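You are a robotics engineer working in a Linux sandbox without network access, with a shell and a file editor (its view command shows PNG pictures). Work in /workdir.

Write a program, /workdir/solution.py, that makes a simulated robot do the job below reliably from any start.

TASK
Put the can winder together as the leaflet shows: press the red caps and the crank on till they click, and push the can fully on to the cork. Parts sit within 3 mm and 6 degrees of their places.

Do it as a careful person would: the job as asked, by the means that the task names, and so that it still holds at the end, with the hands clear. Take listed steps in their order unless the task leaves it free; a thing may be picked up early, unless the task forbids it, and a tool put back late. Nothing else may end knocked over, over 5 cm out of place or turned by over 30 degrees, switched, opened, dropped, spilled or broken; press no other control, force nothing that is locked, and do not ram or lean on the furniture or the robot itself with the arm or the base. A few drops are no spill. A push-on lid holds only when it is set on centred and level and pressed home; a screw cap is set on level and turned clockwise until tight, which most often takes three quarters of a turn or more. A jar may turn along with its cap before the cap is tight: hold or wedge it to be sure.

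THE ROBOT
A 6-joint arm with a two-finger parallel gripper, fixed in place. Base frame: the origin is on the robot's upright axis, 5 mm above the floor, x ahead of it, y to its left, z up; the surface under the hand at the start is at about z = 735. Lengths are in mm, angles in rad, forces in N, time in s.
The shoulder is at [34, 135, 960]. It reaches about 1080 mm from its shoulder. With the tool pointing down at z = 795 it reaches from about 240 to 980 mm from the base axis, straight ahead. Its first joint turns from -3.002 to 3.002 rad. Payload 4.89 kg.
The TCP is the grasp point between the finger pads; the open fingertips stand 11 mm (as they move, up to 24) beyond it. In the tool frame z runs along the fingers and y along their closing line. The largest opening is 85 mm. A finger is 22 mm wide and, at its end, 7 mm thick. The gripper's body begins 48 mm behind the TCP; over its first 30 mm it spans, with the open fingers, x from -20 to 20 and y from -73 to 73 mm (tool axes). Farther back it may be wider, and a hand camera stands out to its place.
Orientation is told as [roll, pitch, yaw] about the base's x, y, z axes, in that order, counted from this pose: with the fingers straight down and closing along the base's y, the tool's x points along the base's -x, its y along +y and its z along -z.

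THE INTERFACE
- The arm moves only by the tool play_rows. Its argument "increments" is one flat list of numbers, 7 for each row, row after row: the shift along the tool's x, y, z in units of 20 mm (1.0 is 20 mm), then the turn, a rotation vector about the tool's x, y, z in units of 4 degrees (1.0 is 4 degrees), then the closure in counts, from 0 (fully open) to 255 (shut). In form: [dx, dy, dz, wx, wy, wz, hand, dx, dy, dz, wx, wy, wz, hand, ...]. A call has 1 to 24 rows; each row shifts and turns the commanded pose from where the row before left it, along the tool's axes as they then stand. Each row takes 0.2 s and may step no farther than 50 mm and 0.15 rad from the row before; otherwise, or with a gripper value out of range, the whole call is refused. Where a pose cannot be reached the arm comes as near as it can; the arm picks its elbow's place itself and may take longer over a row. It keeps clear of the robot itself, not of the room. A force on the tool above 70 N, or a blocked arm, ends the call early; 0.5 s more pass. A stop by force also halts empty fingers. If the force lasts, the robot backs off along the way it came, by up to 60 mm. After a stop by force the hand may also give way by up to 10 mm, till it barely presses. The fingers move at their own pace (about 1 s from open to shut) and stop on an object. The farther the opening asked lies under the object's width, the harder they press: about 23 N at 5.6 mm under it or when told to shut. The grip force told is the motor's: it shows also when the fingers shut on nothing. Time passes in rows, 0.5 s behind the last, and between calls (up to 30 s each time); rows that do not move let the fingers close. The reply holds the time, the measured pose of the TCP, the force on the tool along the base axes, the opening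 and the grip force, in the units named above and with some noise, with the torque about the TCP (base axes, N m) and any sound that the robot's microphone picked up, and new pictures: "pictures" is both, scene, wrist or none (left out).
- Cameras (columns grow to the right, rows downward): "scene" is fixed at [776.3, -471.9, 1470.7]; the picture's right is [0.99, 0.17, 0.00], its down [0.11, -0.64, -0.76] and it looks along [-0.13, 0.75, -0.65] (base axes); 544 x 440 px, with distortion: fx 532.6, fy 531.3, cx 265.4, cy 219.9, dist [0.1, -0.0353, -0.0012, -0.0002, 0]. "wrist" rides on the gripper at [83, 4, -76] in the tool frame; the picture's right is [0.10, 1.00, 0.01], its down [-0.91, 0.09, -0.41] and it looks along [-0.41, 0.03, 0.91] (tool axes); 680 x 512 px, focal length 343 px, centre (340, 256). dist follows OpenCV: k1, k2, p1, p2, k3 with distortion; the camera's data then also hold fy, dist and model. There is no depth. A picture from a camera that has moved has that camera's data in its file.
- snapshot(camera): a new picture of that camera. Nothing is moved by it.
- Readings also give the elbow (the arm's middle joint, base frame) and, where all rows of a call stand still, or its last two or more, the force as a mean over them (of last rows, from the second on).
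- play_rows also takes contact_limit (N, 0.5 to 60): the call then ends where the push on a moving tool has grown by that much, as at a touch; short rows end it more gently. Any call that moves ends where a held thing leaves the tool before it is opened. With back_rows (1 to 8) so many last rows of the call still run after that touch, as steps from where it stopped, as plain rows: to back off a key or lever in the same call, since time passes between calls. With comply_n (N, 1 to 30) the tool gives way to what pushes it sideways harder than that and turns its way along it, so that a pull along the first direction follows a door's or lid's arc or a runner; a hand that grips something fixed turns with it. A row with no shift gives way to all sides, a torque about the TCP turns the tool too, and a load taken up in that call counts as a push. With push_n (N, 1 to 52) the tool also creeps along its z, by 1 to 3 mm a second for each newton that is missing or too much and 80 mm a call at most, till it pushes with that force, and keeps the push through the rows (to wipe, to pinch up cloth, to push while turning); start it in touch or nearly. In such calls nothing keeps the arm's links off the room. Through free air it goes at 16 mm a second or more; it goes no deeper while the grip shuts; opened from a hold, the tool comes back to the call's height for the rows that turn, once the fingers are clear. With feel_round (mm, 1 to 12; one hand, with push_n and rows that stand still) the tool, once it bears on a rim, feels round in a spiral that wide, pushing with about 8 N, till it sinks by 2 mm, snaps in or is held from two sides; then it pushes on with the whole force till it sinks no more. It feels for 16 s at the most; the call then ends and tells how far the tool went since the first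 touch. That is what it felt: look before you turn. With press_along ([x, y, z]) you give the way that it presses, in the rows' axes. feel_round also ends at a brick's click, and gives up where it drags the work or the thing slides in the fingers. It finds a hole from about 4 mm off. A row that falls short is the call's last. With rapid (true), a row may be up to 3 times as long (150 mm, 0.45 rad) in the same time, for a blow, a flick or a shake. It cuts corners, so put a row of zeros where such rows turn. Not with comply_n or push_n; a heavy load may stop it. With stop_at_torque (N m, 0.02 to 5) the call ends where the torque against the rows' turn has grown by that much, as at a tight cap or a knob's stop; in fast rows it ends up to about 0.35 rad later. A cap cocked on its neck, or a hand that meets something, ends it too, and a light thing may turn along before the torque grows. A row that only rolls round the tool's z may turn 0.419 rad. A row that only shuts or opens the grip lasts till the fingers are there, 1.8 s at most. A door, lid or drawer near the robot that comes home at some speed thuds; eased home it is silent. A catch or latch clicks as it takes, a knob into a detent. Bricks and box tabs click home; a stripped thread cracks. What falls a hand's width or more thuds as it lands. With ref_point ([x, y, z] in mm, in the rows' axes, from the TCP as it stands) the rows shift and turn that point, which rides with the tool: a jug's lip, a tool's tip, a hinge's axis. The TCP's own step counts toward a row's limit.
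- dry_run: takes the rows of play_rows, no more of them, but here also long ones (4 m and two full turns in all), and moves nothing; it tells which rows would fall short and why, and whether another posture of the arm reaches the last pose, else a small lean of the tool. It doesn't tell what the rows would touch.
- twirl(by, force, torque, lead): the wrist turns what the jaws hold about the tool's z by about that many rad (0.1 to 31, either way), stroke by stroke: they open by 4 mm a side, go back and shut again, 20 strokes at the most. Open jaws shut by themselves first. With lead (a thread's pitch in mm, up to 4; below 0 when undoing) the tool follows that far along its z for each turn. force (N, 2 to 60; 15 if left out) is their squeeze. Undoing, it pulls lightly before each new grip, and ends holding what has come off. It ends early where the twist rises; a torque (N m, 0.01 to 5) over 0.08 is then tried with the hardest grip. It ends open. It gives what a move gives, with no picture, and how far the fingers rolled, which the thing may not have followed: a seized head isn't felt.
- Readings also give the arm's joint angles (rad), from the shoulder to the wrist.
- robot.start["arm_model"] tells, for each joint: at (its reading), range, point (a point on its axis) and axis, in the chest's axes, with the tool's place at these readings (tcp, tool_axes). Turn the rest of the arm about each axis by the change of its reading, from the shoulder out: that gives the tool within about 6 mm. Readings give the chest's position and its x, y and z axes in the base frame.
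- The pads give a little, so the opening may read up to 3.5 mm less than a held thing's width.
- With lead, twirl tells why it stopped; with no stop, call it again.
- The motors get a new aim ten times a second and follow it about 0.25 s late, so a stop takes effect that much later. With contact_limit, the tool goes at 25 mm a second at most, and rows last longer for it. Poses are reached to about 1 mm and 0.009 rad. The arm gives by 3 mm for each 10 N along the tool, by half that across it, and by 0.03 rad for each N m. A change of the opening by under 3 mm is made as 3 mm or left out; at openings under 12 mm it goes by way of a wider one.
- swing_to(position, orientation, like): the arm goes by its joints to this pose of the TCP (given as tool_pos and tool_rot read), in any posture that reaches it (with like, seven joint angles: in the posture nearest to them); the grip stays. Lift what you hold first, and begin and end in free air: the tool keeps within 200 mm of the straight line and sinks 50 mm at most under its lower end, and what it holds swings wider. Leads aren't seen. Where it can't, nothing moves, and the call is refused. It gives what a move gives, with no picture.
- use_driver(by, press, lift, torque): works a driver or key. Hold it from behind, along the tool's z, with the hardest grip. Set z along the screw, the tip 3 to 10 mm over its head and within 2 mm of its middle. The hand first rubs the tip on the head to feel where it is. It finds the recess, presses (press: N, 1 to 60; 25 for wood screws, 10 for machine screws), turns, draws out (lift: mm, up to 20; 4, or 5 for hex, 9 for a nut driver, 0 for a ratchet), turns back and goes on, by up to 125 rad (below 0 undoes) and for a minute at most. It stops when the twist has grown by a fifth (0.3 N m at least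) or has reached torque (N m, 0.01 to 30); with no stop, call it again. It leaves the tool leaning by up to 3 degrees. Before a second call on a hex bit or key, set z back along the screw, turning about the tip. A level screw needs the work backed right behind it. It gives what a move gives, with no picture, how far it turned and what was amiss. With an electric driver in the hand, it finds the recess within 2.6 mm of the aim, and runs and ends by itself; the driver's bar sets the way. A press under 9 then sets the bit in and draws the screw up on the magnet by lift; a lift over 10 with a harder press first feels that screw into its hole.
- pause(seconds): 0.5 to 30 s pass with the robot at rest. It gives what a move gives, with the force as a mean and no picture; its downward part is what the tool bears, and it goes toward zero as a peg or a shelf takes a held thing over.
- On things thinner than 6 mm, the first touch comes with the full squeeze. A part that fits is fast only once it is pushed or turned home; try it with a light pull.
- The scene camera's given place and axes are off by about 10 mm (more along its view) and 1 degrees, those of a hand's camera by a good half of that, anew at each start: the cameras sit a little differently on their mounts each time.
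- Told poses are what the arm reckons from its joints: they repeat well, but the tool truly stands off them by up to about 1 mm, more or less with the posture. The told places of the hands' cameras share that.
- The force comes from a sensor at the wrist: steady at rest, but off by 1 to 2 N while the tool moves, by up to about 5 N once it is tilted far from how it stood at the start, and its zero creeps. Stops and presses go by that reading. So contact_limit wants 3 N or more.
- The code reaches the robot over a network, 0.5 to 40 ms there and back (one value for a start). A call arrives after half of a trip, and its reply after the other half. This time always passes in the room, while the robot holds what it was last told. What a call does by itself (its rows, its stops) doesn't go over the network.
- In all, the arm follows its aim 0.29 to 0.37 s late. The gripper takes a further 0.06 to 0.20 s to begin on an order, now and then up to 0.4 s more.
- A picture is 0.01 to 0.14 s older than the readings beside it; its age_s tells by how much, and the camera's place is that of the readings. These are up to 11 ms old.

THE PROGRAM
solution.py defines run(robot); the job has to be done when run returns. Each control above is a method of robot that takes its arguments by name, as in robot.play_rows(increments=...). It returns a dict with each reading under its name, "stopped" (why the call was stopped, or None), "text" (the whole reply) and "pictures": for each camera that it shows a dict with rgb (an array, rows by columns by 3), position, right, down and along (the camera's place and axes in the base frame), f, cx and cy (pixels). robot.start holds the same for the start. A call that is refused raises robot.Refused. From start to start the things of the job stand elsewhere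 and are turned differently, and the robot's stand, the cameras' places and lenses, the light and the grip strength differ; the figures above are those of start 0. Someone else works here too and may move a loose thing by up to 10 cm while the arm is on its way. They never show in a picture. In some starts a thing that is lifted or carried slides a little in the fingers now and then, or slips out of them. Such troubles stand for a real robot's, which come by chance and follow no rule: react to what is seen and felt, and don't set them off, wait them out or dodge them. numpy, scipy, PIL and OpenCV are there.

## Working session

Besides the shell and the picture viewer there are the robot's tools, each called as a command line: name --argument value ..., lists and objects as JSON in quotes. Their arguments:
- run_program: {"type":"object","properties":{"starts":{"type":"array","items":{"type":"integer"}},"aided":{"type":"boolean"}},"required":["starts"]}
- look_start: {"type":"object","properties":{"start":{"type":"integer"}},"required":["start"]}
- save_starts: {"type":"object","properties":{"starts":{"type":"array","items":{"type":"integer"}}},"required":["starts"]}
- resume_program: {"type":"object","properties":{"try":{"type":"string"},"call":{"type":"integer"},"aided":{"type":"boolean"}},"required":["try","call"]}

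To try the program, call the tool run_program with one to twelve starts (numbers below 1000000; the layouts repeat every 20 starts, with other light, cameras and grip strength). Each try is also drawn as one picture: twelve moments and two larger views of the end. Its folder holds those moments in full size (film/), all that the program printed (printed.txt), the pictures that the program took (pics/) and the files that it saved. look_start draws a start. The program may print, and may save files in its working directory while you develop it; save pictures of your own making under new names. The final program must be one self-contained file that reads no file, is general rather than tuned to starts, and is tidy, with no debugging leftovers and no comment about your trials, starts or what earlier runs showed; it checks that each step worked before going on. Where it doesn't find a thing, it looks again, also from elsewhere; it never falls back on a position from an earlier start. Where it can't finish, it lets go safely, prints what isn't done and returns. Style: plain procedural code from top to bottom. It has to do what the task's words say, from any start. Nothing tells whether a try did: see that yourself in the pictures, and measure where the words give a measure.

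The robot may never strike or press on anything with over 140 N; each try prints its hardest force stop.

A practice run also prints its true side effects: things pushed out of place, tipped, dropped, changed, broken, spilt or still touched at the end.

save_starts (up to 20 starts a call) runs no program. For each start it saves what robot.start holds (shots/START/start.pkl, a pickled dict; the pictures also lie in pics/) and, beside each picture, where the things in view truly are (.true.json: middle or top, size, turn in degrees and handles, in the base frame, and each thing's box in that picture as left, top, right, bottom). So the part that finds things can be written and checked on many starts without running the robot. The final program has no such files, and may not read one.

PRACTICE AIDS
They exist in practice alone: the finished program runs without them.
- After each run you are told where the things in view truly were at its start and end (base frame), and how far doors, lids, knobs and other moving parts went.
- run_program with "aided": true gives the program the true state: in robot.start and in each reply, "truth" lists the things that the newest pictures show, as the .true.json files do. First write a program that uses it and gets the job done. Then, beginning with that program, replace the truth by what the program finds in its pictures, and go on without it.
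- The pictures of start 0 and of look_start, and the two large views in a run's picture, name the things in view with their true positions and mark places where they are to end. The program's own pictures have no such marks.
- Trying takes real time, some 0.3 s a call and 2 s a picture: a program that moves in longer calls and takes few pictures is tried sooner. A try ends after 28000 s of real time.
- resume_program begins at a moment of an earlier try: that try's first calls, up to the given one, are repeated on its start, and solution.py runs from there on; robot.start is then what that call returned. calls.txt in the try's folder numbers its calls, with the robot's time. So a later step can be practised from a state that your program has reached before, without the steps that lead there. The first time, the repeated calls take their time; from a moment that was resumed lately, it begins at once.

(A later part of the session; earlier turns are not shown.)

```bash
cd /workdir && cat src/75_track.py src/80_grips.py src/82_handle.py
```

```text
# ---------------------------------------------------------------- keeping track of things


def middle_of(thing):
    return apply(thing.pose, thing.shape["middle"])


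def offset(part, A, B):
    """How far apart two poses of a part are, in mm and in degrees, allowing for its symmetry."""
    kind, change = KINDS[part.kind], inverse(A) @ B
    distance = norm(apply(change, part.shape["middle"]) - part.shape["middle"])
    if kind["order"] > 2:
        return distance, angle_between(change[:3, :3] @ kind["axis"], kind["axis"]) / DEG
    return distance, min(norm(rotvec_of(T)) for T in equals(part, change)) / DEG


def look_around(job, target, distance, bearings=(50, 130), dip=55, **limits):
    now = heading((inverse(job.board) @ job.tool)[:3, 0] * -1) / DEG
    bearings = bearings if abs(bearings[0] - now) < abs(bearings[-1] - now) else bearings[::-1]
    return [view for bearing in bearings for view in look_at(job, target, distance, bearing, dip, **limits)]


def follow_loose(job, views, but):
    """Notes the new place of any other loose part that has been moved."""
    for part in job.things:
        if part.kind in KINDS and part is not but and part.step is None and part.pose is not None:
            if len(showing(views, middle_of(part))) > 1 and fit_loose(job, part, part.pose, views)[0] < PLAUSIBLE:
                quality, T = search(job, part, views, middle_of(part), 150, depth=2)[0]
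                DEBUG('follow', part.kind, quality, T is not None and np.round(offset(part, T, part.pose), 1))
                part.pose = T if quality > SURE else part.pose


def close_look(job, part, T):
    """Looks from close up for a part that is thought to be at the pose T. Tells whether it was found."""
    last = part.pose
    for bearings in ((50, 130), (20, 90, 160), (0, 70, 110, 180)):
        part.pose = T
        views = look_around(job, middle_of(part), 200, bearings, subject=part, lowest=60)
        quality, T = search(job, part, views, middle_of(part), 150)[0]
        DEBUG('locate', part.kind, len(views), quality, T is not None and np.round(offset(part, T, part.pose), 1))
        SHOW(job, views, part, T)
        if quality < PLAUSIBLE:
            break
        moved, turned = offset(part, T, part.pose)
        confirmed = len(bearings) > 3 and quality > 0.52 and moved < 2 and turned < 4
        if confirmed or (quality > SURE and moved < 30):
            part.pose = T
            follow_loose(job, views, but=part)
            return True
    part.pose = last
    return False


def locate(job, part, astray):
    """Finds a loose part from close up; where it isn't, or has gone astray, looks farther and farther afield."""
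    aim_fingers(job, FULL_OPENING)
    if part.pose is not None and not astray and close_look(job, part, part.pose):
        return True
    for stations in (None, SURVEY, OUTSKIRTS + SURVEY):
        if stations:
            DEBUG('WIDE')
            finds = search(job, part, survey_views(job, stations), depth=8)
        elif part.pose is not None:
            views = look_around(job, middle_of(part), 340, (20, 90, 160), 65, lowest=135)
            finds = search(job, part, views, middle_of(part), 300)
            SHOW(job, views, part, finds[0][1])
        else:
            continue
        visited = []
        for quality, T in finds:
            if quality > (0.3 if stations else PLAUSIBLE) and all(offset(part, T, other)[0] > 50 for other in visited):
                visited.append(T)
                if close_look(job, part, T):
                    return True
    return False


def move_base(job, T):
    """Enters a new pose for the base and all that is mounted on it."""
    change = T @ inverse(job.base.pose)
    for thing in job.things:
        if thing.step or thing is job.base:
            thing.pose = change @ thing.pose


def track_base(job, views):
    """Refits the base, which slides if it is pushed hard. Tells whether it was found."""
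    shape, spread, reaches = job.base.shape, (3, 3, 0.5, 1e-4, 1e-4, 0.02), (10, 6, 4, 2.5, 2)
    others = bodies(job, but=[job.base, job.work_board]) + ([(job.held.shape, job.tool @ job.hold)] if job.held else [])
    fits = [fit_pose(shape, job.base.pose, views, spread, reaches, others)]
    if fits[0][1] < 0.75 and views:
        turned = [job.base.pose @ turn(Z * angle * DEG) for angle in range(-30, 31, 2)]
        fits += [fit_pose(shape, T, views, spread, reaches, others)
                 for T in best_placings(shape, turned, 110, views, others, keep=4)]
    T, quality = max(fits, key=lambda fit: fit[1])
    DEBUG('base', quality, len(fits), (inverse(job.base.pose) @ T)[:3, 3], rotvec_of(inverse(job.base.pose) @ T)[2] / DEG)
    if quality > SURE:
        move_base(job, T)
    return quality > SURE


def halved(view):
    tones, frame = cv2.pyrDown(view["tones"]), view["frame"][::2, ::2]
    return dict(camera=view["camera"], f=view["f"] / 2, centre=view["centre"] / 2, clear=frame, tones=tones)


def fit_hold(job, views):
    """The held part's pose in the hand and how well it fits. The part may have slid down or swung between the pads.

    Only edges that lie on the same pixels in all the views count, as those of the background move. The part's
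    size is left a little free, because rounded edges make it look smaller."""
    part, tool, opening = job.held, views[-1]["tool"], views[-1]["opening"]
    view = dict(halved(views[-1]), layers=[halved(view) for view in views])
    fingers = [(make_shape(list(box_corners(hand_boxes(opening + 2)[:8])), spacing=50), tool)]
    to_camera, pads, middle = inverse(view["camera"]) @ tool, Z * (fingertip(opening) - 10), part.shape["middle"]
    downs = unit(np.array([job.down_at_grip, -tool[2, :3]]) * [1, 0, 1])
    down = unit(downs.sum(0))
    directions = np.array([down, np.cross(Y, down), Y])
    spread = (2, 0.4 + 1.5 * angle_between(*downs), 0.5, 0.01, 0.025, 0.01, 0.02)

    def slid(hold, x):
        return nudged(hold, np.r_[x[:3] @ directions, x[3:6]], pads)

    def fit_from(hold):
        x, quality = refine(part.shape, [view], lambda x, _: to_camera @ slid(hold, x) @ pose(-x[6] * middle) @ scaling(1 + x[6]),
                            spread, (5, 3, 2), fingers)
        return quality - np.sqrt(offset(part, hold, job.hold)) @ (0.012, 0.028), quality, slid(hold, x)

    fits = []
    for slides, swings in (((0, -3, 3, 6, 9, 12), range(-12, 13, 4)), (range(-12, 21, 4), range(-44, 45, 4))):
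        if not fits or max(fit[1] for fit in fits) < 0.58:
            fits += [fit_from(slid(job.hold, np.array([slide, 0, 0, 0, swing * DEG, 0]))) for slide in slides for swing in swings]
    _, quality, hold = max(fits, key=lambda fit: fit[0])
    DEBUG('hold', fits[0][1], quality, apply(hold, middle) - apply(job.hold, middle), rotvec_of(hold @ inverse(job.hold)) / DEG)
    SHOW(job, [dict(views[-1], clear=views[-1]['frame'])], job.held, tool @ hold, views)
    return hold, quality


# ---------------------------------------------------------------- planning grips

# For each kind of part, the ways to hold it: the point between the pads, the closing line, the width there,
# how far the fingertips should reach beyond the point, and a demerit.
GRIPS = {
    "post": [((0, 0, 88), Y, 44, 12, 0), ((0, 0, 86), X, 20, 12, 0.3),
             ((0, 0, 60), Y, 44, 10, 1), ((0, 0, 60), X, 20, 10, 1.3)],
    "spindle": [((96, 0, 0), Y, 19.8, 10, 0)],
    "cap": [((0, 0, 8.3), Y, 50.8, 6, 0), ((0, 0, 10), X, 26.8, 7.5, 1.5)],
    "crank": [((-17, 0, -22.4), Z, 68.8, 9, 0), ((-30.6, 0, -CRANK_THROW), X, 41.2, 9, 1.5),
              ((-15, 0, -8), Y, 24, 10, 1.5), ((-25, 0, -CRANK_THROW), Y, 24.2, 9, 3)],
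    "can": [((40, 0, 0), Y, 50, 12, 0)],
    "guide": [((0, 0, 56), Y, 17.8, 10, 0), ((0, 0, 56), X, 28, 10, 0)],
    "spool": [((0, 0, 40), Y, 52, 12, 0)],
}
STEEPEST = 62 * DEG
APPROACH, HOVER = 45, 7


def grips(job, part):
    """All grips on the part, each with the tool's pose in the part's frame."""
    found = []
    for point, closing, width, depth, demerit in GRIPS[part.kind]:
        width *= job.scale
        for y, angle, short in itertools.product((closing, -closing), np.arange(0, 360, 7.5), (0, 0.4, 0.75, 1, 1.15)):
            T = pose(np.array(point) * job.scale, np.c_[np.cross(y, np.roll(y, 1)), y, np.roll(y, 1)])
            T = T @ turn(Y * angle * DEG) @ pose(Z * (depth * (1 - short) - fingertip(width)))
            lever = norm(np.cross(np.array(point) * job.scale - part.shape["middle"], part.pose[2, :3]))
            found.append(SimpleNamespace(tool=T, width=width, demerit=demerit + 2 * short + lever / 20))
    return found


def equals(part, T, order=None):
    """The poses that the part's symmetry makes the same as T."""
    kind = KINDS[part.kind]
    order = order or kind["order"]
    return [T @ turn(kind["axis"] * 2 * np.pi * k / order) for k in range(order)]


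def wrist_is_clear(job, T, points):
    """Whether the arm's last link keeps off the table and the things on it."""
    link = arm_posture(job, T[:3, 3], T[:3, 2])[1]
    joint = apply(T, -Z * job.arm.tool) - job.arm.wrist * link
    return joint[2] > job.board[2, 3] + 85 and norm(points - joint, axis=1).min() > 85


def tightness(job, T, width, sweep, points):
    """How cramped the hand is at the pose T, round a thing this wide, and when shifted from there by each of sweep.

    Gives a demerit, infinite where the hand doesn't fit, and the opening to come or go with."""
    if not (ground_clearance(job, T, hand_boxes(width)[:4]) > 1 and ground_clearance(job, T, hand_boxes(width)[4:]) > 5
            and reachable(job, T) and inside_room(job, T) and wrist_is_clear(job, T, points)):
        return np.inf, None
    options = []
    for margin, demerit in ((9, 0), (4, 1)):
        opening = min(FULL_OPENING, width + 2 * margin)
        boxes = np.vstack([hand_boxes(opening), hand_boxes(width)[:2]])
        room = min(clearance(shifted(T, by), boxes, points) for by in [np.zeros(3), *sweep])
        options.append((demerit + (max(0, 10 - room) / 3.5) ** 2 if room > 1.5 else np.inf, opening))
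        if room > 10:
            break
    return min(options)


def best_hand(job, grip, poses, sweep, points):
    """The best of the part's poses for the hand to be at with this grip: demerit, that pose and the opening."""
    tools = np.array(poses) @ grip.tool
    tilts = np.arccos(np.clip(-tools[:, 2, 2], -1, 1))
    best = np.inf, None, None
    for k in np.argsort(tilts):
        demerit = (tilts[k] / (25 * DEG)) ** 2
        if tilts[k] > STEEPEST or demerit >= best[0]:
            break
        cramp, opening = tightness(job, tools[k], grip.width, [-tools[k, :3, 2] * APPROACH, *sweep], points)
        demerit += cramp + 0.1 * wrist_roll(job, tools[k]) ** 2 + max(0, 25 - spare_reach(job, tools[k])) / 10
        if demerit < best[0]:
            best = demerit, poses[k], opening
    return best


def plan_transfer(job, part, starts, goals, sweep=()):
    """The best grip that takes the part from one of the starts to one of the goals, or None."""
    points = obstacles(job, but=[part, job.work_board])
    ups = [np.array(poses)[:, 2, :3] for poses in (starts, goals)]
    ranked = []
    for grip in grips(job, part):
        tilts = np.array([np.arccos((-up @ grip.tool[:3, 2]).max().clip(-1, 1)) for up in ups])
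        if tilts.max() <= STEEPEST:
            ranked.append((grip.demerit + ((tilts / (25 * DEG)) ** 2).sum(), grip))
    plan, least = None, np.inf
    for bound, grip in sorted(ranked, key=lambda entry: entry[0]):
        if bound >= least:
            break
        taking, start, opening = best_hand(job, grip, starts, [Z * 30], points)
        if taking >= least or clearance(grip.tool, hand_boxes(grip.width)[8:], part.shape["skin"]) < 4:
            continue
        putting, goal, release = best_hand(job, grip, goals, sweep, points)
        if grip.demerit + taking + putting < least:
            least = grip.demerit + taking + putting
            plan = SimpleNamespace(grip=grip, start=start, goal=goal, opening=opening, release=release, demerit=least)
    return plan


def free_spot(job, part):
    """A roomy, level spot near the base at which to set a part down."""
    cells = apply(job.board, grid(np.arange(-330, 331, 30), np.r_[-220, -75:76:25])).reshape(-1, 3)
    cells[:, 2] = ground_height(job, cells)
    points = obstacles(job, but=[part, job.work_board])[::3, :2]

    def merit(cell):
        room = norm(points - cell[:2], axis=1).min()
        reach = spare_reach(job, shifted(TOOL_DOWN, cell))
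        return min(room, 130) - 0.05 * norm(cell - job.base.pose[:3, 3]) - max(0, abs(reach - 270) - 150)

    return max(cells, key=merit)


def plan_stopover(job, part, goals, sweep):
    """A transfer that leaves the part where another grip can take it on to one of the goals, or None."""
    spot = free_spot(job, part)
    for up in KINDS[part.kind]["ups"]:
        rests = [shifted(resting_pose(job, part, up, yaw * DEG), spot) for yaw in range(0, 360, 30)]
        onward = plan_transfer(job, part, rests, goals, sweep)
        if onward:
            starts = equals(part, part.pose)
            plan = plan_transfer(job, part, starts, equals(part, onward.start)) or plan_transfer(job, part, starts, rests)
            if plan:
                return plan
    return None


# ---------------------------------------------------------------- taking and setting down


def aim_fingers(job, opening):
    """Sets the opening that the fingers take during the next move."""
    job.closure = int(np.clip(round(255 * (1 - opening / FULL_OPENING)), 0, 255))


def set_fingers(job, opening):
    aim_fingers(job, opening)
    play(job, [], rest=2)


def force(job):
    return np.array(job.reply.get("mean force", job.reply["force"]))


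def gripping(job):
    return job.reply["grip_width"] > 3 and job.reply["finger_force"] > 5


def holding(job):
    """Whether the part is still between the fingers. If it is not, it is expected somewhere under them."""
    part = job.held
    if part is not None and not gripping(job):
        set_fingers(job, 0)
    if part is not None and not gripping(job):
        DEBUG('LOST', part.kind, job.reply['stopped'])
        T = job.tool @ job.hold
        middle = apply(T, part.shape["middle"])
        part.pose, job.held = shifted(T, Z * (surface_height(job, middle) + 15 - middle[2])), None
        move(job, shifted(job.aim, Z * 40), step=15, rest=5)
    return job.held is not None


def take_hold(job, part, plan, refit=True):
    """Closes the planned grip on a located part, unless it has been moved meanwhile. Tells whether it holds."""
    grip, T = plan.grip, plan.start
    aim_fingers(job, plan.opening)
    if not travel(job, T @ grip.tool @ pose(-Z * APPROACH), pictures="wrist" if refit else None):
        return False
    if refit:
        T, quality = fit_pose(part.shape, T, [hand_view(job)], (2, 2, 0.3, 0.003, 0.003, 0.02),
                              others=bodies(job, but=[part, job.work_board]))
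        DEBUG('pregrasp', quality, np.round(offset(part, T, plan.start), 1))
        SHOW(job, [hand_view(job)], part, T)
        if quality < PLAUSIBLE:
            return False
    target = T @ grip.tool
    settle(job, target @ pose(-Z * APPROACH))
    move(job, target, step=5, contact_limit=5)
    DEBUG('at grasp', (inverse(target) @ job.tool)[:3, 3], force(job))
    if norm((job.tool - target)[:3, 3]) < 3:
        error = inverse(target) @ job.tool
        hold = inverse(grip.tool @ pose(error[:3, 3] * [1, 0, 1]) @ turn(rotvec_of(error) * Y))
        set_fingers(job, grip.width - 3.5)
        if job.reply["finger_force"] < 35:
            set_fingers(job, job.reply["grip_width"] - 8)
        DEBUG('closed', job.reply['grip_width'], grip.width, job.reply['finger_force'], force(job))
        if gripping(job) and abs(job.reply["grip_width"] - grip.width + 0.5) < 3:
            job.held, job.hold, job.width, job.down_at_grip = part, hold, grip.width, -job.tool[2, :3]
            return True
        set_fingers(job, plan.opening)
    DEBUG('MISGRASP')
    move(job, target @ pose(-Z * APPROACH), step=15)
    return False


def let_go(job):
    """Opens the fingers a little and draws the hand back along them."""
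    job.held.pose, job.held = job.tool @ job.hold, None
    set_fingers(job, job.width + 9)
    move(job, job.aim @ pose(-Z * APPROACH), step=12)
    trim_aim(job)


def sight_in(job, target, way):
    """Brings the held part short of where the hand's target has it, and looks how it and the base sit now."""
    near = shifted(target, -way * 12)
    asides = [shifted(near, Z * 15 + near[:3, :3] @ (x, y, 0) * [1, 1, 0]) for x in (18, -18) for y in (18, -18)]
    points, movers, views = obstacles(job), moving_boxes(job, job.width), []
    for T in (max(asides, key=lambda T: min(15, room_at(job, T, movers, points)) * reachable(job, T)), near):
        if holding(job) and not travel(job, T, pictures="wrist") and holding(job):
            travel(job, T, pictures="wrist")
        if not holding(job):
            return
        views.append(hand_view(job))
    hold, quality = fit_hold(job, views)
    if quality > PLAUSIBLE:
        job.hold = hold
    track_base(job, views[1:])


def set_down(job, T=None):
    """Sets the held part down at the pose T, or else on a free spot, and lets go once it is borne."""
    part = job.held
    if T is None:
        spot, grip = free_spot(job, part), SimpleNamespace(tool=inverse(job.hold), width=job.width)
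        rests = [E for up in KINDS[part.kind]["ups"] for yaw in range(0, 360, 30)
                 for E in equals(part, shifted(resting_pose(job, part, up, yaw * DEG), spot))]
        T = best_hand(job, grip, rests, [], obstacles(job, but=[job.work_board]))[1]
        if T is None:
            T = uprighted(pose(spot, job.tool[:3, :3]), -Z, spot) @ job.hold
            T = shifted(T, Z * (spot[2] - apply(T, part.shape["corners"])[:, 2].min()))
    sight_in(job, shifted(T @ inverse(job.hold), Z * 20), -Z)
    if holding(job):
        move(job, shifted(T @ inverse(job.hold), Z * 20), step=15, rest=1)
        move(job, shifted(job.aim, -Z * 50), step=3, contact_limit=4)
    if holding(job):
        let_go(job)
```

```bash
cd /workdir && cat src/85_steps.py src/87_mend.py src/90_run.py dev/x_debug.py
```

```text
# ---------------------------------------------------------------- the leaflet's steps

SOCKET_DEPTH, SLOT_DEPTH = SLAB_TOP - SOCKET_FLOOR, POST_HEIGHT - SLOT_FLOOR
CAP_HEIGHT = SOCKET_FLOOR + POST_HEIGHT - CAP_SKIRT
SPINDLE_TIP = np.array([*np.mean(POST_SOCKETS, axis=0), SOCKET_FLOOR + SLOT_FLOOR + SHAFT_RADIUS]) - X * SLEEVE_MIDDLE
GENTLE, MODERATE, FIRM = 7, 14, 52

# A step's seat is in the base's frame. The part goes on along `way` over `stretch`. Once it is within `entered`
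# of its seat it can't be caught on a rim, and is pushed with up to `force`.
Step = namedtuple("Step", "name kind seat way stretch entered force")
STEPS = (
    Step("post at the can's end", "post", (*POST_SOCKETS[1], SOCKET_FLOOR), -Z, SOCKET_DEPTH, 10, GENTLE),
    Step("post at the crank's end", "post", (*POST_SOCKETS[0], SOCKET_FLOOR), -Z, SOCKET_DEPTH, 10, GENTLE),
    Step("spindle", "spindle", SPINDLE_TIP, -Z, SLOT_DEPTH + 4, 10, GENTLE),
    Step("cap at the crank's end", "cap", (*POST_SOCKETS[0], CAP_HEIGHT), -Z, CAP_SKIRT, 5, FIRM),
    Step("cap at the can's end", "cap", (*POST_SOCKETS[1], CAP_HEIGHT), -Z, CAP_SKIRT, 5, FIRM),
    Step("crank", "crank", SPINDLE_TIP + X * COLLAR_FACE, X, COLLAR_FACE, 4, MODERATE),
    Step("can", "can", SPINDLE_TIP + X * CAN_MOUTH, -X, CORK_END - CAN_MOUTH, 48, MODERATE),
    Step("twine guide", "guide", (*GUIDE_SOCKET, SOCKET_FLOOR), -Z, SOCKET_DEPTH, 10, GENTLE),
    Step("spool", "spool", (*SPOOL_PIN, SLAB_TOP), -Z, PIN_TOP - SLAB_TOP, 12, GENTLE))

# The push fits, each with the place in its frame for the end of the shut fingers when they press it.
PRESS_POINTS = {"cap": (0, 0, CAP_TOP), "crank": (-30.8, 0, -8), "can": (83.3, 0, -10)}


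def seat_of(job, step):
    return job.base.pose @ pose(np.array(step.seat) * job.scale)


def way_of(job, step):
    return job.base.pose[:3, :3] @ step.way


def mounted(job, kind=None):
    """The parts that are on the base, in the order of their steps."""
    return [part for step in STEPS for part in job.things if part.step is step and kind in (None, part.kind)]


def seat_error(job, step, T):
    """How far a part at the pose T is off the step's seat, along the base's axes."""
    return (inverse(seat_of(job, step)) @ T)[:3, 3]


def is_on(job, step, part, T):
    """Whether the part, at the pose T, is on the step's seat; a push fit needn't be home."""
    error, degrees = seat_error(job, step, T), offset(part, seat_of(job, step), T)[1]
    if part.kind in ("crank", "can"):
        return (-15 < -error @ step.way < step.stretch + 3 and np.hypot(*error[1:]) < 9
                and angle_between(T[:3, 0], job.base.pose[:3, 0]) < 15 * DEG)
    return (abs(error) < (8, 4, 5 if part.kind == "cap" else 3)).all() and degrees < 9


def push_home(job, step, part, target, extra=0):
    """Pushes the part toward the hand's target, yielding sideways, and notes whether it went home.

    Caps and crank click. The can slides with an even drag, and is home where the push rises above that.
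    Tells whether the part has gone on."""
    way, downward, drag, sidesteps = way_of(job, step), step.way[2] < 0, 0, 0
    beyond = -3 if part.kind == "cap" else -8 if downward else -18
    play(job, [], rest=2)
    free, job.clicked = force(job), False
    move(job, shifted(target, -3 * way), step=4, contact_limit=6, rest=2)
    for _ in range(70):
        load, short = force(job) - free, (target - job.tool)[:3, 3] @ way
        push, sideways = -load @ way, load - way * (load @ way)
        DEBUG('push', (job.tool - target)[:3, 3] @ job.base.pose[:3, :3], load @ job.base.pose[:3, :3], job.reply.get('heard'), job.reply['grip_width'])
        limit = step.force + extra if short < step.entered else GENTLE
        if part.kind == "can" and short > 0:
            drag = push
        elif part.kind == "can":
            limit = max(drag, 2) + 2.5 + extra
        if push > limit and short > step.entered and norm(sideways) > 0.12 * push and sidesteps < 3:
            sidesteps += 1
            move(job, shifted(job.tool, 0.8 * unit(sideways) - way), rest=2)
        elif job.clicked or push > limit or short < beyond or (job.held is part and not gripping(job)):
            break
        else:
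            advance = np.clip(short / 4, 2 if downward else 1, 3)
            giving = 0.12 * unit(sideways) * max(0, norm(sideways) - 1)
            play(job, [shifted(job.aim, advance * way + giving)], rest=2)
    if part.kind == "can":
        part.home = push > limit and short < 0
    elif part.kind == "crank":
        part.home = job.clicked
    else:
        part.home = job.clicked or (push > step.force and abs(short) < 3)
    move(job, job.tool, step=4, rest=1)
    return job.clicked or (short < step.entered and (short > beyond or push > 3))


def fit_on(job, step, plan):
    """Carries the held part to its seat and pushes it on; where it catches, tries again a little to the side.

    Tells whether it is on, still in the hand."""
    part, variant = job.held, inverse(seat_of(job, step)) @ plan.goal
    lead = step.stretch * job.scale + HOVER

    def hand_at(back, aside=(0, 0)):
        way, closing = way_of(job, step), job.tool[:3, 1]
        across = unit(np.cross(way, closing if abs(way @ closing) < 0.7 else Z))
        shift = aside[0] * across + aside[1] * np.cross(across, way) - way * back
        return shifted(seat_of(job, step) @ variant @ inverse(job.hold), shift)

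    for asides in ([(0, 0)], [(0, 0), (2, 0), (-2, 0)], [(0, 1.5), (0, -1.5), (4, 0), (-4, 0)]):
        sight_in(job, hand_at(lead), way_of(job, step))
        for aside in asides:
            if not holding(job) or abs(job.reply["grip_width"] - job.width) > 4:
                return False
            if tightness(job, hand_at(0), job.width, [], obstacles(job))[0] == np.inf:
                return False
            settle(job, hand_at(lead, aside), job.hold[:3, 3] if part.kind != "spindle" else np.zeros(3))
            SAVE(job, 'hover')
            if push_home(job, step, part, hand_at(0, aside)):
                return holding(job)
            DEBUG('NOT HOME', step.name)
            way = way_of(job, step)
            move(job, shifted(job.aim, way * ((hand_at(lead) - job.aim)[:3, 3] @ way)), step=5)
    return False


def plan_step(job, step, part):
    """A transfer to the seat, or else one to a stopover. Also tells which of the two it is."""
    goals = equals(part, seat_of(job, step), 24 if part.kind == "crank" else None)
    if part.kind == "crank":
        goals = [T for T in goals if T[2, 2] > -0.3]
    sweep = [-way_of(job, step) * (step.stretch + HOVER)]
    plan = plan_transfer(job, part, equals(part, part.pose), goals, sweep)
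    return (plan, True) if plan else (plan_stopover(job, part, goals, sweep), False)


def mount(job, step):
    """Puts a part on the step's seat, starting over where it is moved or lost. Tells whether that worked."""
    loose = [thing for thing in job.things if thing.kind == step.kind and thing.step is None]
    loose.sort(key=lambda part: np.inf if part.pose is None else -middle_of(part)[2])
    part = loose[0]
    for attempt in range(10):
        SAVE(job, 'attempt')
        if not locate(job, part, astray=attempt > 0):
            return False
        if is_on(job, step, part, part.pose):
            part.step, part.home = step, False
            return True
        plan, direct = plan_step(job, step, part)
        DEBUG('plan', direct, plan and (plan.demerit, plan.grip.width))
        if plan is None:
            return False
        if not take_hold(job, part, plan):
            continue
        move(job, shifted(job.aim, Z * 30), step=10)
        if holding(job) and direct and fit_on(job, step, plan):
            let_go(job)
            part.step = step
            return True
        if holding(job):
            set_down(job, None if direct else plan.goal)
    return False


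# ---------------------------------------------------------------- checking and mending


def refit_mounted(job, part, views):
    """Fits a mounted part, anywhere along its way on to its seat. Tells whether it is seen there."""
    step, others = part.step, bodies(job, but=[part, job.work_board])
    seat = seat_of(job, step)
    poses = [seat]
    if part.kind == "crank":
        poses = [pose(seat[:3, 3], T[:3, :3])
                 for T in best_placings(part.shape, equals(part, seat, 72), 12, views, others, keep=3, axes=seat)]
    shifts = {"can": range(-9, 70, 3), "crank": range(-18, 10, 3), "cap": range(-6, 7, 3), "spindle": range(-9, 10, 3)}
    fits = [fit_pose(part.shape, T @ pose(X * x), views, (3, 2, 2, 0.04, 0.04, 0.04), (6, 4, 2.5, 2), others, seat)
            for T in poses for x in shifts.get(part.kind, (-2, 0, 2))]
    T, quality = max(fits, key=lambda fit: fit[1])
    DEBUG('check', step.name, quality, colour_share(job, part, T, views), seat_error(job, step, T), rotvec_of(inverse(seat) @ T) / DEG)
    if quality < PLAUSIBLE or colour_share(job, part, T, views) < 0.1:
        return False
    part.pose = T
    return is_on(job, step, part, T)


def is_captive(job, part):
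    """Whether other parts hold this one in, so that it mustn't be lifted."""
    above = {"post": ["spindle"], "spindle": ["cap", "crank", "can"]}.get(part.kind, [])
    return any(mounted(job, kind) for kind in above)


def inspect(job):
    """Looks the winder over. A part that isn't on its seat counts as loose again; one that stands off, as not home."""
    aim_fingers(job, FULL_OPENING)
    missing = mounted(job)
    for bearings, dip in (((30, 90, 150), 50), ((10, 60, 120, 170), 38)):
        if missing:
            views = look_around(job, apply(job.base.pose, (-20, -20, 80)), 260, bearings, dip, lowest=120)
            track_base(job, views)
            missing = [part for part in missing[::-1] if not refit_mounted(job, part, views)][::-1]
    SHOW(job, views, mounted(job)[-1], mounted(job)[-1].pose); FINAL(job)
    for part in missing[::-1]:
        DEBUG('MISSING', part.kind)
        part.home = False
        if not is_captive(job, part):
            part.step = None
    for part in mounted(job):
        error = seat_error(job, part.step, part.pose)
        if part.kind in ("crank", "can"):
            error = error - X * spindle_shift(job)
        if part.kind not in PRESS_POINTS:
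            part.home = not any(part is other for other in missing)
        elif -error @ part.step.way > 2:
            DEBUG('STANDS_OFF', part.kind, error)
            part.home = False


def spindle_shift(job):
    """How far the spindle is off the middle of its end play."""
    return sum(seat_error(job, part.step, part.pose)[0] for part in mounted(job, "spindle"))


def crank_angle(job):
    """How far the crank, if it is on, is turned from hanging straight down."""
    return sum(rotvec_of(inverse(job.base.pose) @ part.pose)[0] for part in mounted(job, "crank"))


def is_askew(job, leeway=1):
    """Whether the posts lean, the spindle is off the middle or the crank doesn't hang down."""
    tops = [apply(inverse(seat_of(job, post.step)) @ post.pose, Z * POST_HEIGHT)[0] for post in mounted(job, "post")]
    DEBUG('askew?', np.array(tops), spindle_shift(job), crank_angle(job) / DEG)
    return max(np.abs(tops).max(initial=0) / 1.5, abs(spindle_shift(job)) / 1.2, abs(crank_angle(job)) / (3 * DEG)) > leeway


def upright_hand(job, part, T, point, width, sweep=()):
    """The better way round for fingers that point down the z axis of the pose T and end at a point of its frame.

    Gives the tool's pose in that frame, or None if the hand doesn't fit there."""
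    points = obstacles(job, but=[part, job.work_board])
    tools = [pose(point) @ turn(Y * lean * DEG) @ turn(Z * yaw) @ TOOL_DOWN @ pose(-Z * fingertip(width))
             for lean in (0, -10, 10) for yaw in (0, np.pi)]
    demerits = [best_hand(job, SimpleNamespace(tool=tool, width=width), [T], sweep, points)[0] + 50 * abs(tool[0, 2])
                for tool in tools]
    return tools[np.argmin(demerits)] if min(demerits) < np.inf else None


def press(job, part, attempt):
    """Presses a part that is on its seat home with the shut fingers."""
    step, way = part.step, way_of(job, part.step)
    error = job.base.pose[:3, :3] @ seat_error(job, step, part.pose)
    home, back = shifted(seat_of(job, step), error - way * (error @ way)), way * (error @ way - 12)
    tool = upright_hand(job, part, home, np.array(PRESS_POINTS[part.kind]) * job.scale, 0, [back])
    DEBUG('PRESS', part.kind, tool is not None)
    aim_fingers(job, 0)
    if tool is not None and travel(job, shifted(home @ tool, back)):
        settle(job, shifted(home @ tool, back))
        push_home(job, step, part, home @ tool, extra=2 * attempt + 3 * (part.kind == "can"))
        move(job, shifted(home @ tool, back), step=6)


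def true_up(job, spindle):
    """Takes the spindle by its sleeve, centres it and rolls it to and fro, which lets the posts stand up.

    The roll ends with the crank hanging down, or nearer to that."""
    seat, width = seat_of(job, spindle.step), 2 * SLEEVE_RADIUS * job.scale
    roll = np.clip(crank_angle(job) / 2, -20 * DEG, 20 * DEG)
    start = pose(spindle.pose[:3, 3], seat[:3, :3]) @ turn(X * roll)
    tool = upright_hand(job, spindle, start, (SLEEVE_MIDDLE * job.scale, 0, -9), width)
    DEBUG('TRUE_UP', tool is not None)
    plan = SimpleNamespace(start=start, grip=SimpleNamespace(tool=tool, width=width), opening=width + 20)
    if tool is None or not take_hold(job, spindle, plan, refit=False):
        return
    centred = shifted(job.aim, -seat[:3, 0] * seat_error(job, spindle.step, job.tool @ job.hold)[0])
    axle = apply(centred @ job.hold, X * SLEEVE_MIDDLE * job.scale)
    move(job, centred, step=2)
    turns = np.interp(np.arange(1, 23), (0, 5, 15, 22), np.array([0, 12 * DEG - roll, -12 * DEG - roll, -2 * roll]))
    play(job, [nudged(centred, np.r_[0, 0, 0, seat[:3, 0] * angle], axle) for angle in turns], rest=2)
    DEBUG('rolled', force(job) @ seat[:3, :3], job.reply.get('heard'))
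    let_go(job)


def mend(job):
    """Inspects the winder, presses what isn't home and sets straight what is askew, until all is right."""
    tried = []
    while True:
        inspect(job)
        SAVE(job, 'inspected')
        chores = [part for part in mounted(job) if part.kind in PRESS_POINTS and not part.home]
        chores += mounted(job, "spindle") if is_askew(job) else []
        part = next((part for part in chores if tried.count(part.step.name) < 3), None)
        if part is None:
            return
        if part.kind == "spindle":
            true_up(job, part)
        else:
            press(job, part, tried.count(part.step.name))
        tried.append(part.step.name)


# ---------------------------------------------------------------- the job


def find_work_place(job):
    """Finds the board, the base and the loose parts. Tells whether the base was found."""
    start = hand_view(job)
    job.mount = inverse(job.tool) @ start["camera"]
    views = [start]
    for _ in range(3):
        job.board = rough_board(job, [make_view(job.robot.start["pictures"]["scene"])] + [correct_view(job, v, 10) for v in views])
        job.things = []
        for x in (-90, 90):
            make_thing(job, "leaflet", job.board @ pose((x, 120, -BOARD_THICKNESS)))
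        views = [correct_view(job, view, 8) for view in survey_views(job, SURVEY)]
        base = calibrate(job, views)
        if base is not None:
            views = [correct_view(job, view) for view in views]
            map_fixtures(job, base, views)
            for kind in ("spindle", "can", "guide", "cap", "cap", "crank", "spool", "post", "post"):
                part = make_thing(job, kind)
                quality, T = search(job, part, views)[0]
                part.pose = T if quality > PLAUSIBLE else None
            return True
    return False


def assemble(job):
    """Takes the steps in order; one whose part has come off again is taken anew."""
    for _ in range(2 * len(STEPS)):
        step = next((step for step in STEPS if all(part.step is not step for part in job.things)), None)
        DEBUG('=====', step and step.name)
        if step is None or not mount(job, step):
            return
        mend(job)


def withdraw(job):
    """Leaves the hand empty, open and well above the work."""
    if holding(job):
        set_down(job)
    aim_fingers(job, FULL_OPENING)
    move(job, drawn_in(job, shifted(job.aim, Z * max(0, job.board[2, 3] + 280 - job.aim[2, 3]))), rest=3)


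def report(job):
    undone = [step.name for step in STEPS if not any(part.step is step and part.home for part in job.things)]
    if undone:
        print("Not done:", "; ".join(undone))
    elif is_askew(job, leeway=2):
        print("All parts are on, but the spindle and its posts could not be set straight.")
    else:
        print("The can winder is assembled.")


def run(robot):
    robot = Counted(robot)  # DEBUG
    job = SimpleNamespace(robot=robot, arm=arm_sizes(robot.start), scale=0.965, shapes=kit_shapes(0.965),
                          camera_error=np.eye(4), closure=0, things=[], held=None, clicked=False)
    read(job, robot.start)
    job.aim = job.tool
    if find_work_place(job):
        assemble(job)
    else:
        print("The winder's base was not found.")
    withdraw(job)
    report(job)


import pickle, time, os
np.set_printoptions(suppress=True,linewidth=200,precision=2)
_LOG=open('log.txt','w'); _N=[0]
def DEBUG(*a):
    print(f'[{_N[0]}]',*[round(float(x),2) if isinstance(x,(float,np.floating)) else x for x in a],file=_LOG,flush=True)
class Counted:
    def __init__(s,r): s.r=r; s.start=r.start; s.Refused=r.Refused; s.log=open('replies.txt','w')
    def __getattr__(s,n):
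        f=getattr(s.r,n)
        def g(**k):
            _N[0]+=1; assert _N[0]<750,'too long'; r=f(**k)
            print(f'[{_N[0]}]',n,{a:b for a,b in k.items() if a!='increments'},len(k.get('increments',()))//7,' | '.join(l for l in r['text'].split('\n') if not l.startswith(('joint','elbow','chest'))),file=s.log,flush=True)
            return r
        return g
def SAVE(job,name):
    import copy; d=copy.deepcopy({k:v for k,v in vars(job).items() if k not in('robot','reply','shapes')})
    for t in d['things']: t.shape=None; t.step=t.step and t.step.name
    pickle.dump((d,_N[0]),open(f'state_{_N[0]}_{name}.pkl','wb'))
def LOAD(robot,path):
    d,_N[0]=pickle.load(open(path,'rb')); job=SimpleNamespace(robot=robot,**d); job.clicked=False; read(job,robot.start); job.aim=d.get('aim',job.tool); job.shapes=kit_shapes(job.scale); [setattr(t,'shape',job.shapes[t.kind]) for t in job.things]; fix_steps(job); return job
_S=[0]
def SHOW(job,views,part,T,allv=None):
    for v in views:
        size=420; items=[(part.shape,T if T is not None else part.pose)]
        box=pixels(v,apply(items[0][1],part.shape['corners'])); c=(box.min(0)+box.max(0))/2; r=min(340,np.ptp(box,axis=0).max()/2+45)
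        if r==340: c=v['centre']
        k=size/2/r; A=np.array([[-k,0,size/2+k*c[0]],[0,-k,size/2+k*c[1]]])
        im=cv2.warpAffine((255*(v['tones'][...,::-1]/255)**0.8).astype(np.uint8),A,(size,size),flags=cv2.INTER_CUBIC)
        for (shape,P),col,oth in ((items[0],(0,255,0),bodies(job,but=[part,job.work_board])),((job.base.shape,job.base.pose),(255,255,0),items+bodies(job,but=[part,job.base,job.work_board]))):
            M=inverse(v['camera'])@P; ch,_=visible_edges(shape,M,v,oth)
            for p in project(v,apply(M,shape['points'][ch]))@A[:,:2].T+A[:,2]: cv2.circle(im,tuple((p*16).round().astype(int).tolist()),10,col,-1,cv2.LINE_AA,4)
        cv2.putText(im,f'{_S[0]} [{_N[0]}]',(3,14),0,0.5,(0,255,255),1)
        cv2.imwrite(f's{_S[0]:03d}_{part.kind}@{_N[0]}.jpg',im); _S[0]+=1
    pickle.dump(dict(views=[{k:(x.round().astype(np.uint8) if k=='tones' else x) for k,x in v.items() if isinstance(k,str)} for v in allv or views],T=T,part=job.things.index(part) if False else [t is part for t in job.things].index(True),
        things=[(t.kind,t.pose,t.step and t.step.name) for t in job.things],job={k:x for k,x in vars(job).items() if k in('scale','board','board_hues','table_hues','hold','tool','camera_error','mount','arm')},truth=job.reply.get('truth')),open(f'{"h" if allv else "d"}{_S[0]-1:03d}_{part.kind}@{_N[0]}.pkl','wb'))
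NAMES={'post':'slotted post','spindle':'winder spindle','can':'edged can','spool':'twine spool','guide':'green twine guide','cap':'red post cap','crank':'crank','base':'winder base'}
def TRUTH(job,kind):
    T=job.reply.get('truth') or []
    T=T['things'] if isinstance(T,dict) else T
    for t in T:
        if t['name']==NAMES[kind]: DEBUG('  truth',kind,apply(inverse(job.base.pose),t['centre'])/job.scale,t['yaw']-heading(job.base.pose[:3,0])/DEG,t['size'],(np.array(t['foot_top_z'])-job.base.pose[2,3])/job.scale,{k:v for k,v in t.items() if k not in('name','centre','yaw','size','foot_top_z','box')})
def FINAL(job):
    T=job.reply.get('truth') or []
    T=T['things'] if isinstance(T,dict) else T
    b=[t for t in T if t['name']=='winder base']
    if not b: return
    B=pose([*b[0]['centre'][:2],job.base.pose[2,3]],job.base.pose[:3,:3]); out=[]
    for st in STEPS:
        want=np.array(st.seat)*job.scale+job.shapes[st.kind]['middle']
        E=[apply(inverse(B),t['centre'])-want for t in T if t['name']==NAMES[st.kind]]
        out.append(f"{st.kind[:3]} "+(','.join(f'{x:.0f}' for x in min(E,key=np.linalg.norm)) if E else '?'))
    DEBUG('FINAL',' '.join(out).replace('-0','0'))
def fix_steps(job):
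    if hasattr(job,'done'):
        for t in job.things: t.step=None; t.home=False
        for st,t in zip(STEPS,job.done): t.step=st.name; t.home=True
        job.down_at_grip=Z
    for t in job.things: t.step=next((s for s in STEPS if s.name==t.step),None)
def AUTOLOAD(robot,pattern):
    import glob
    c=[f for f in glob.glob('/workdir/runs/'+pattern) if np.linalg.norm(pickle.load(open(f,'rb'))[0]['tool'][:3,3]-robot.start['tool_pos'])<0.8]
    DEBUG('load',sorted(c)[-1]); return LOAD(robot,sorted(c)[-1])
```

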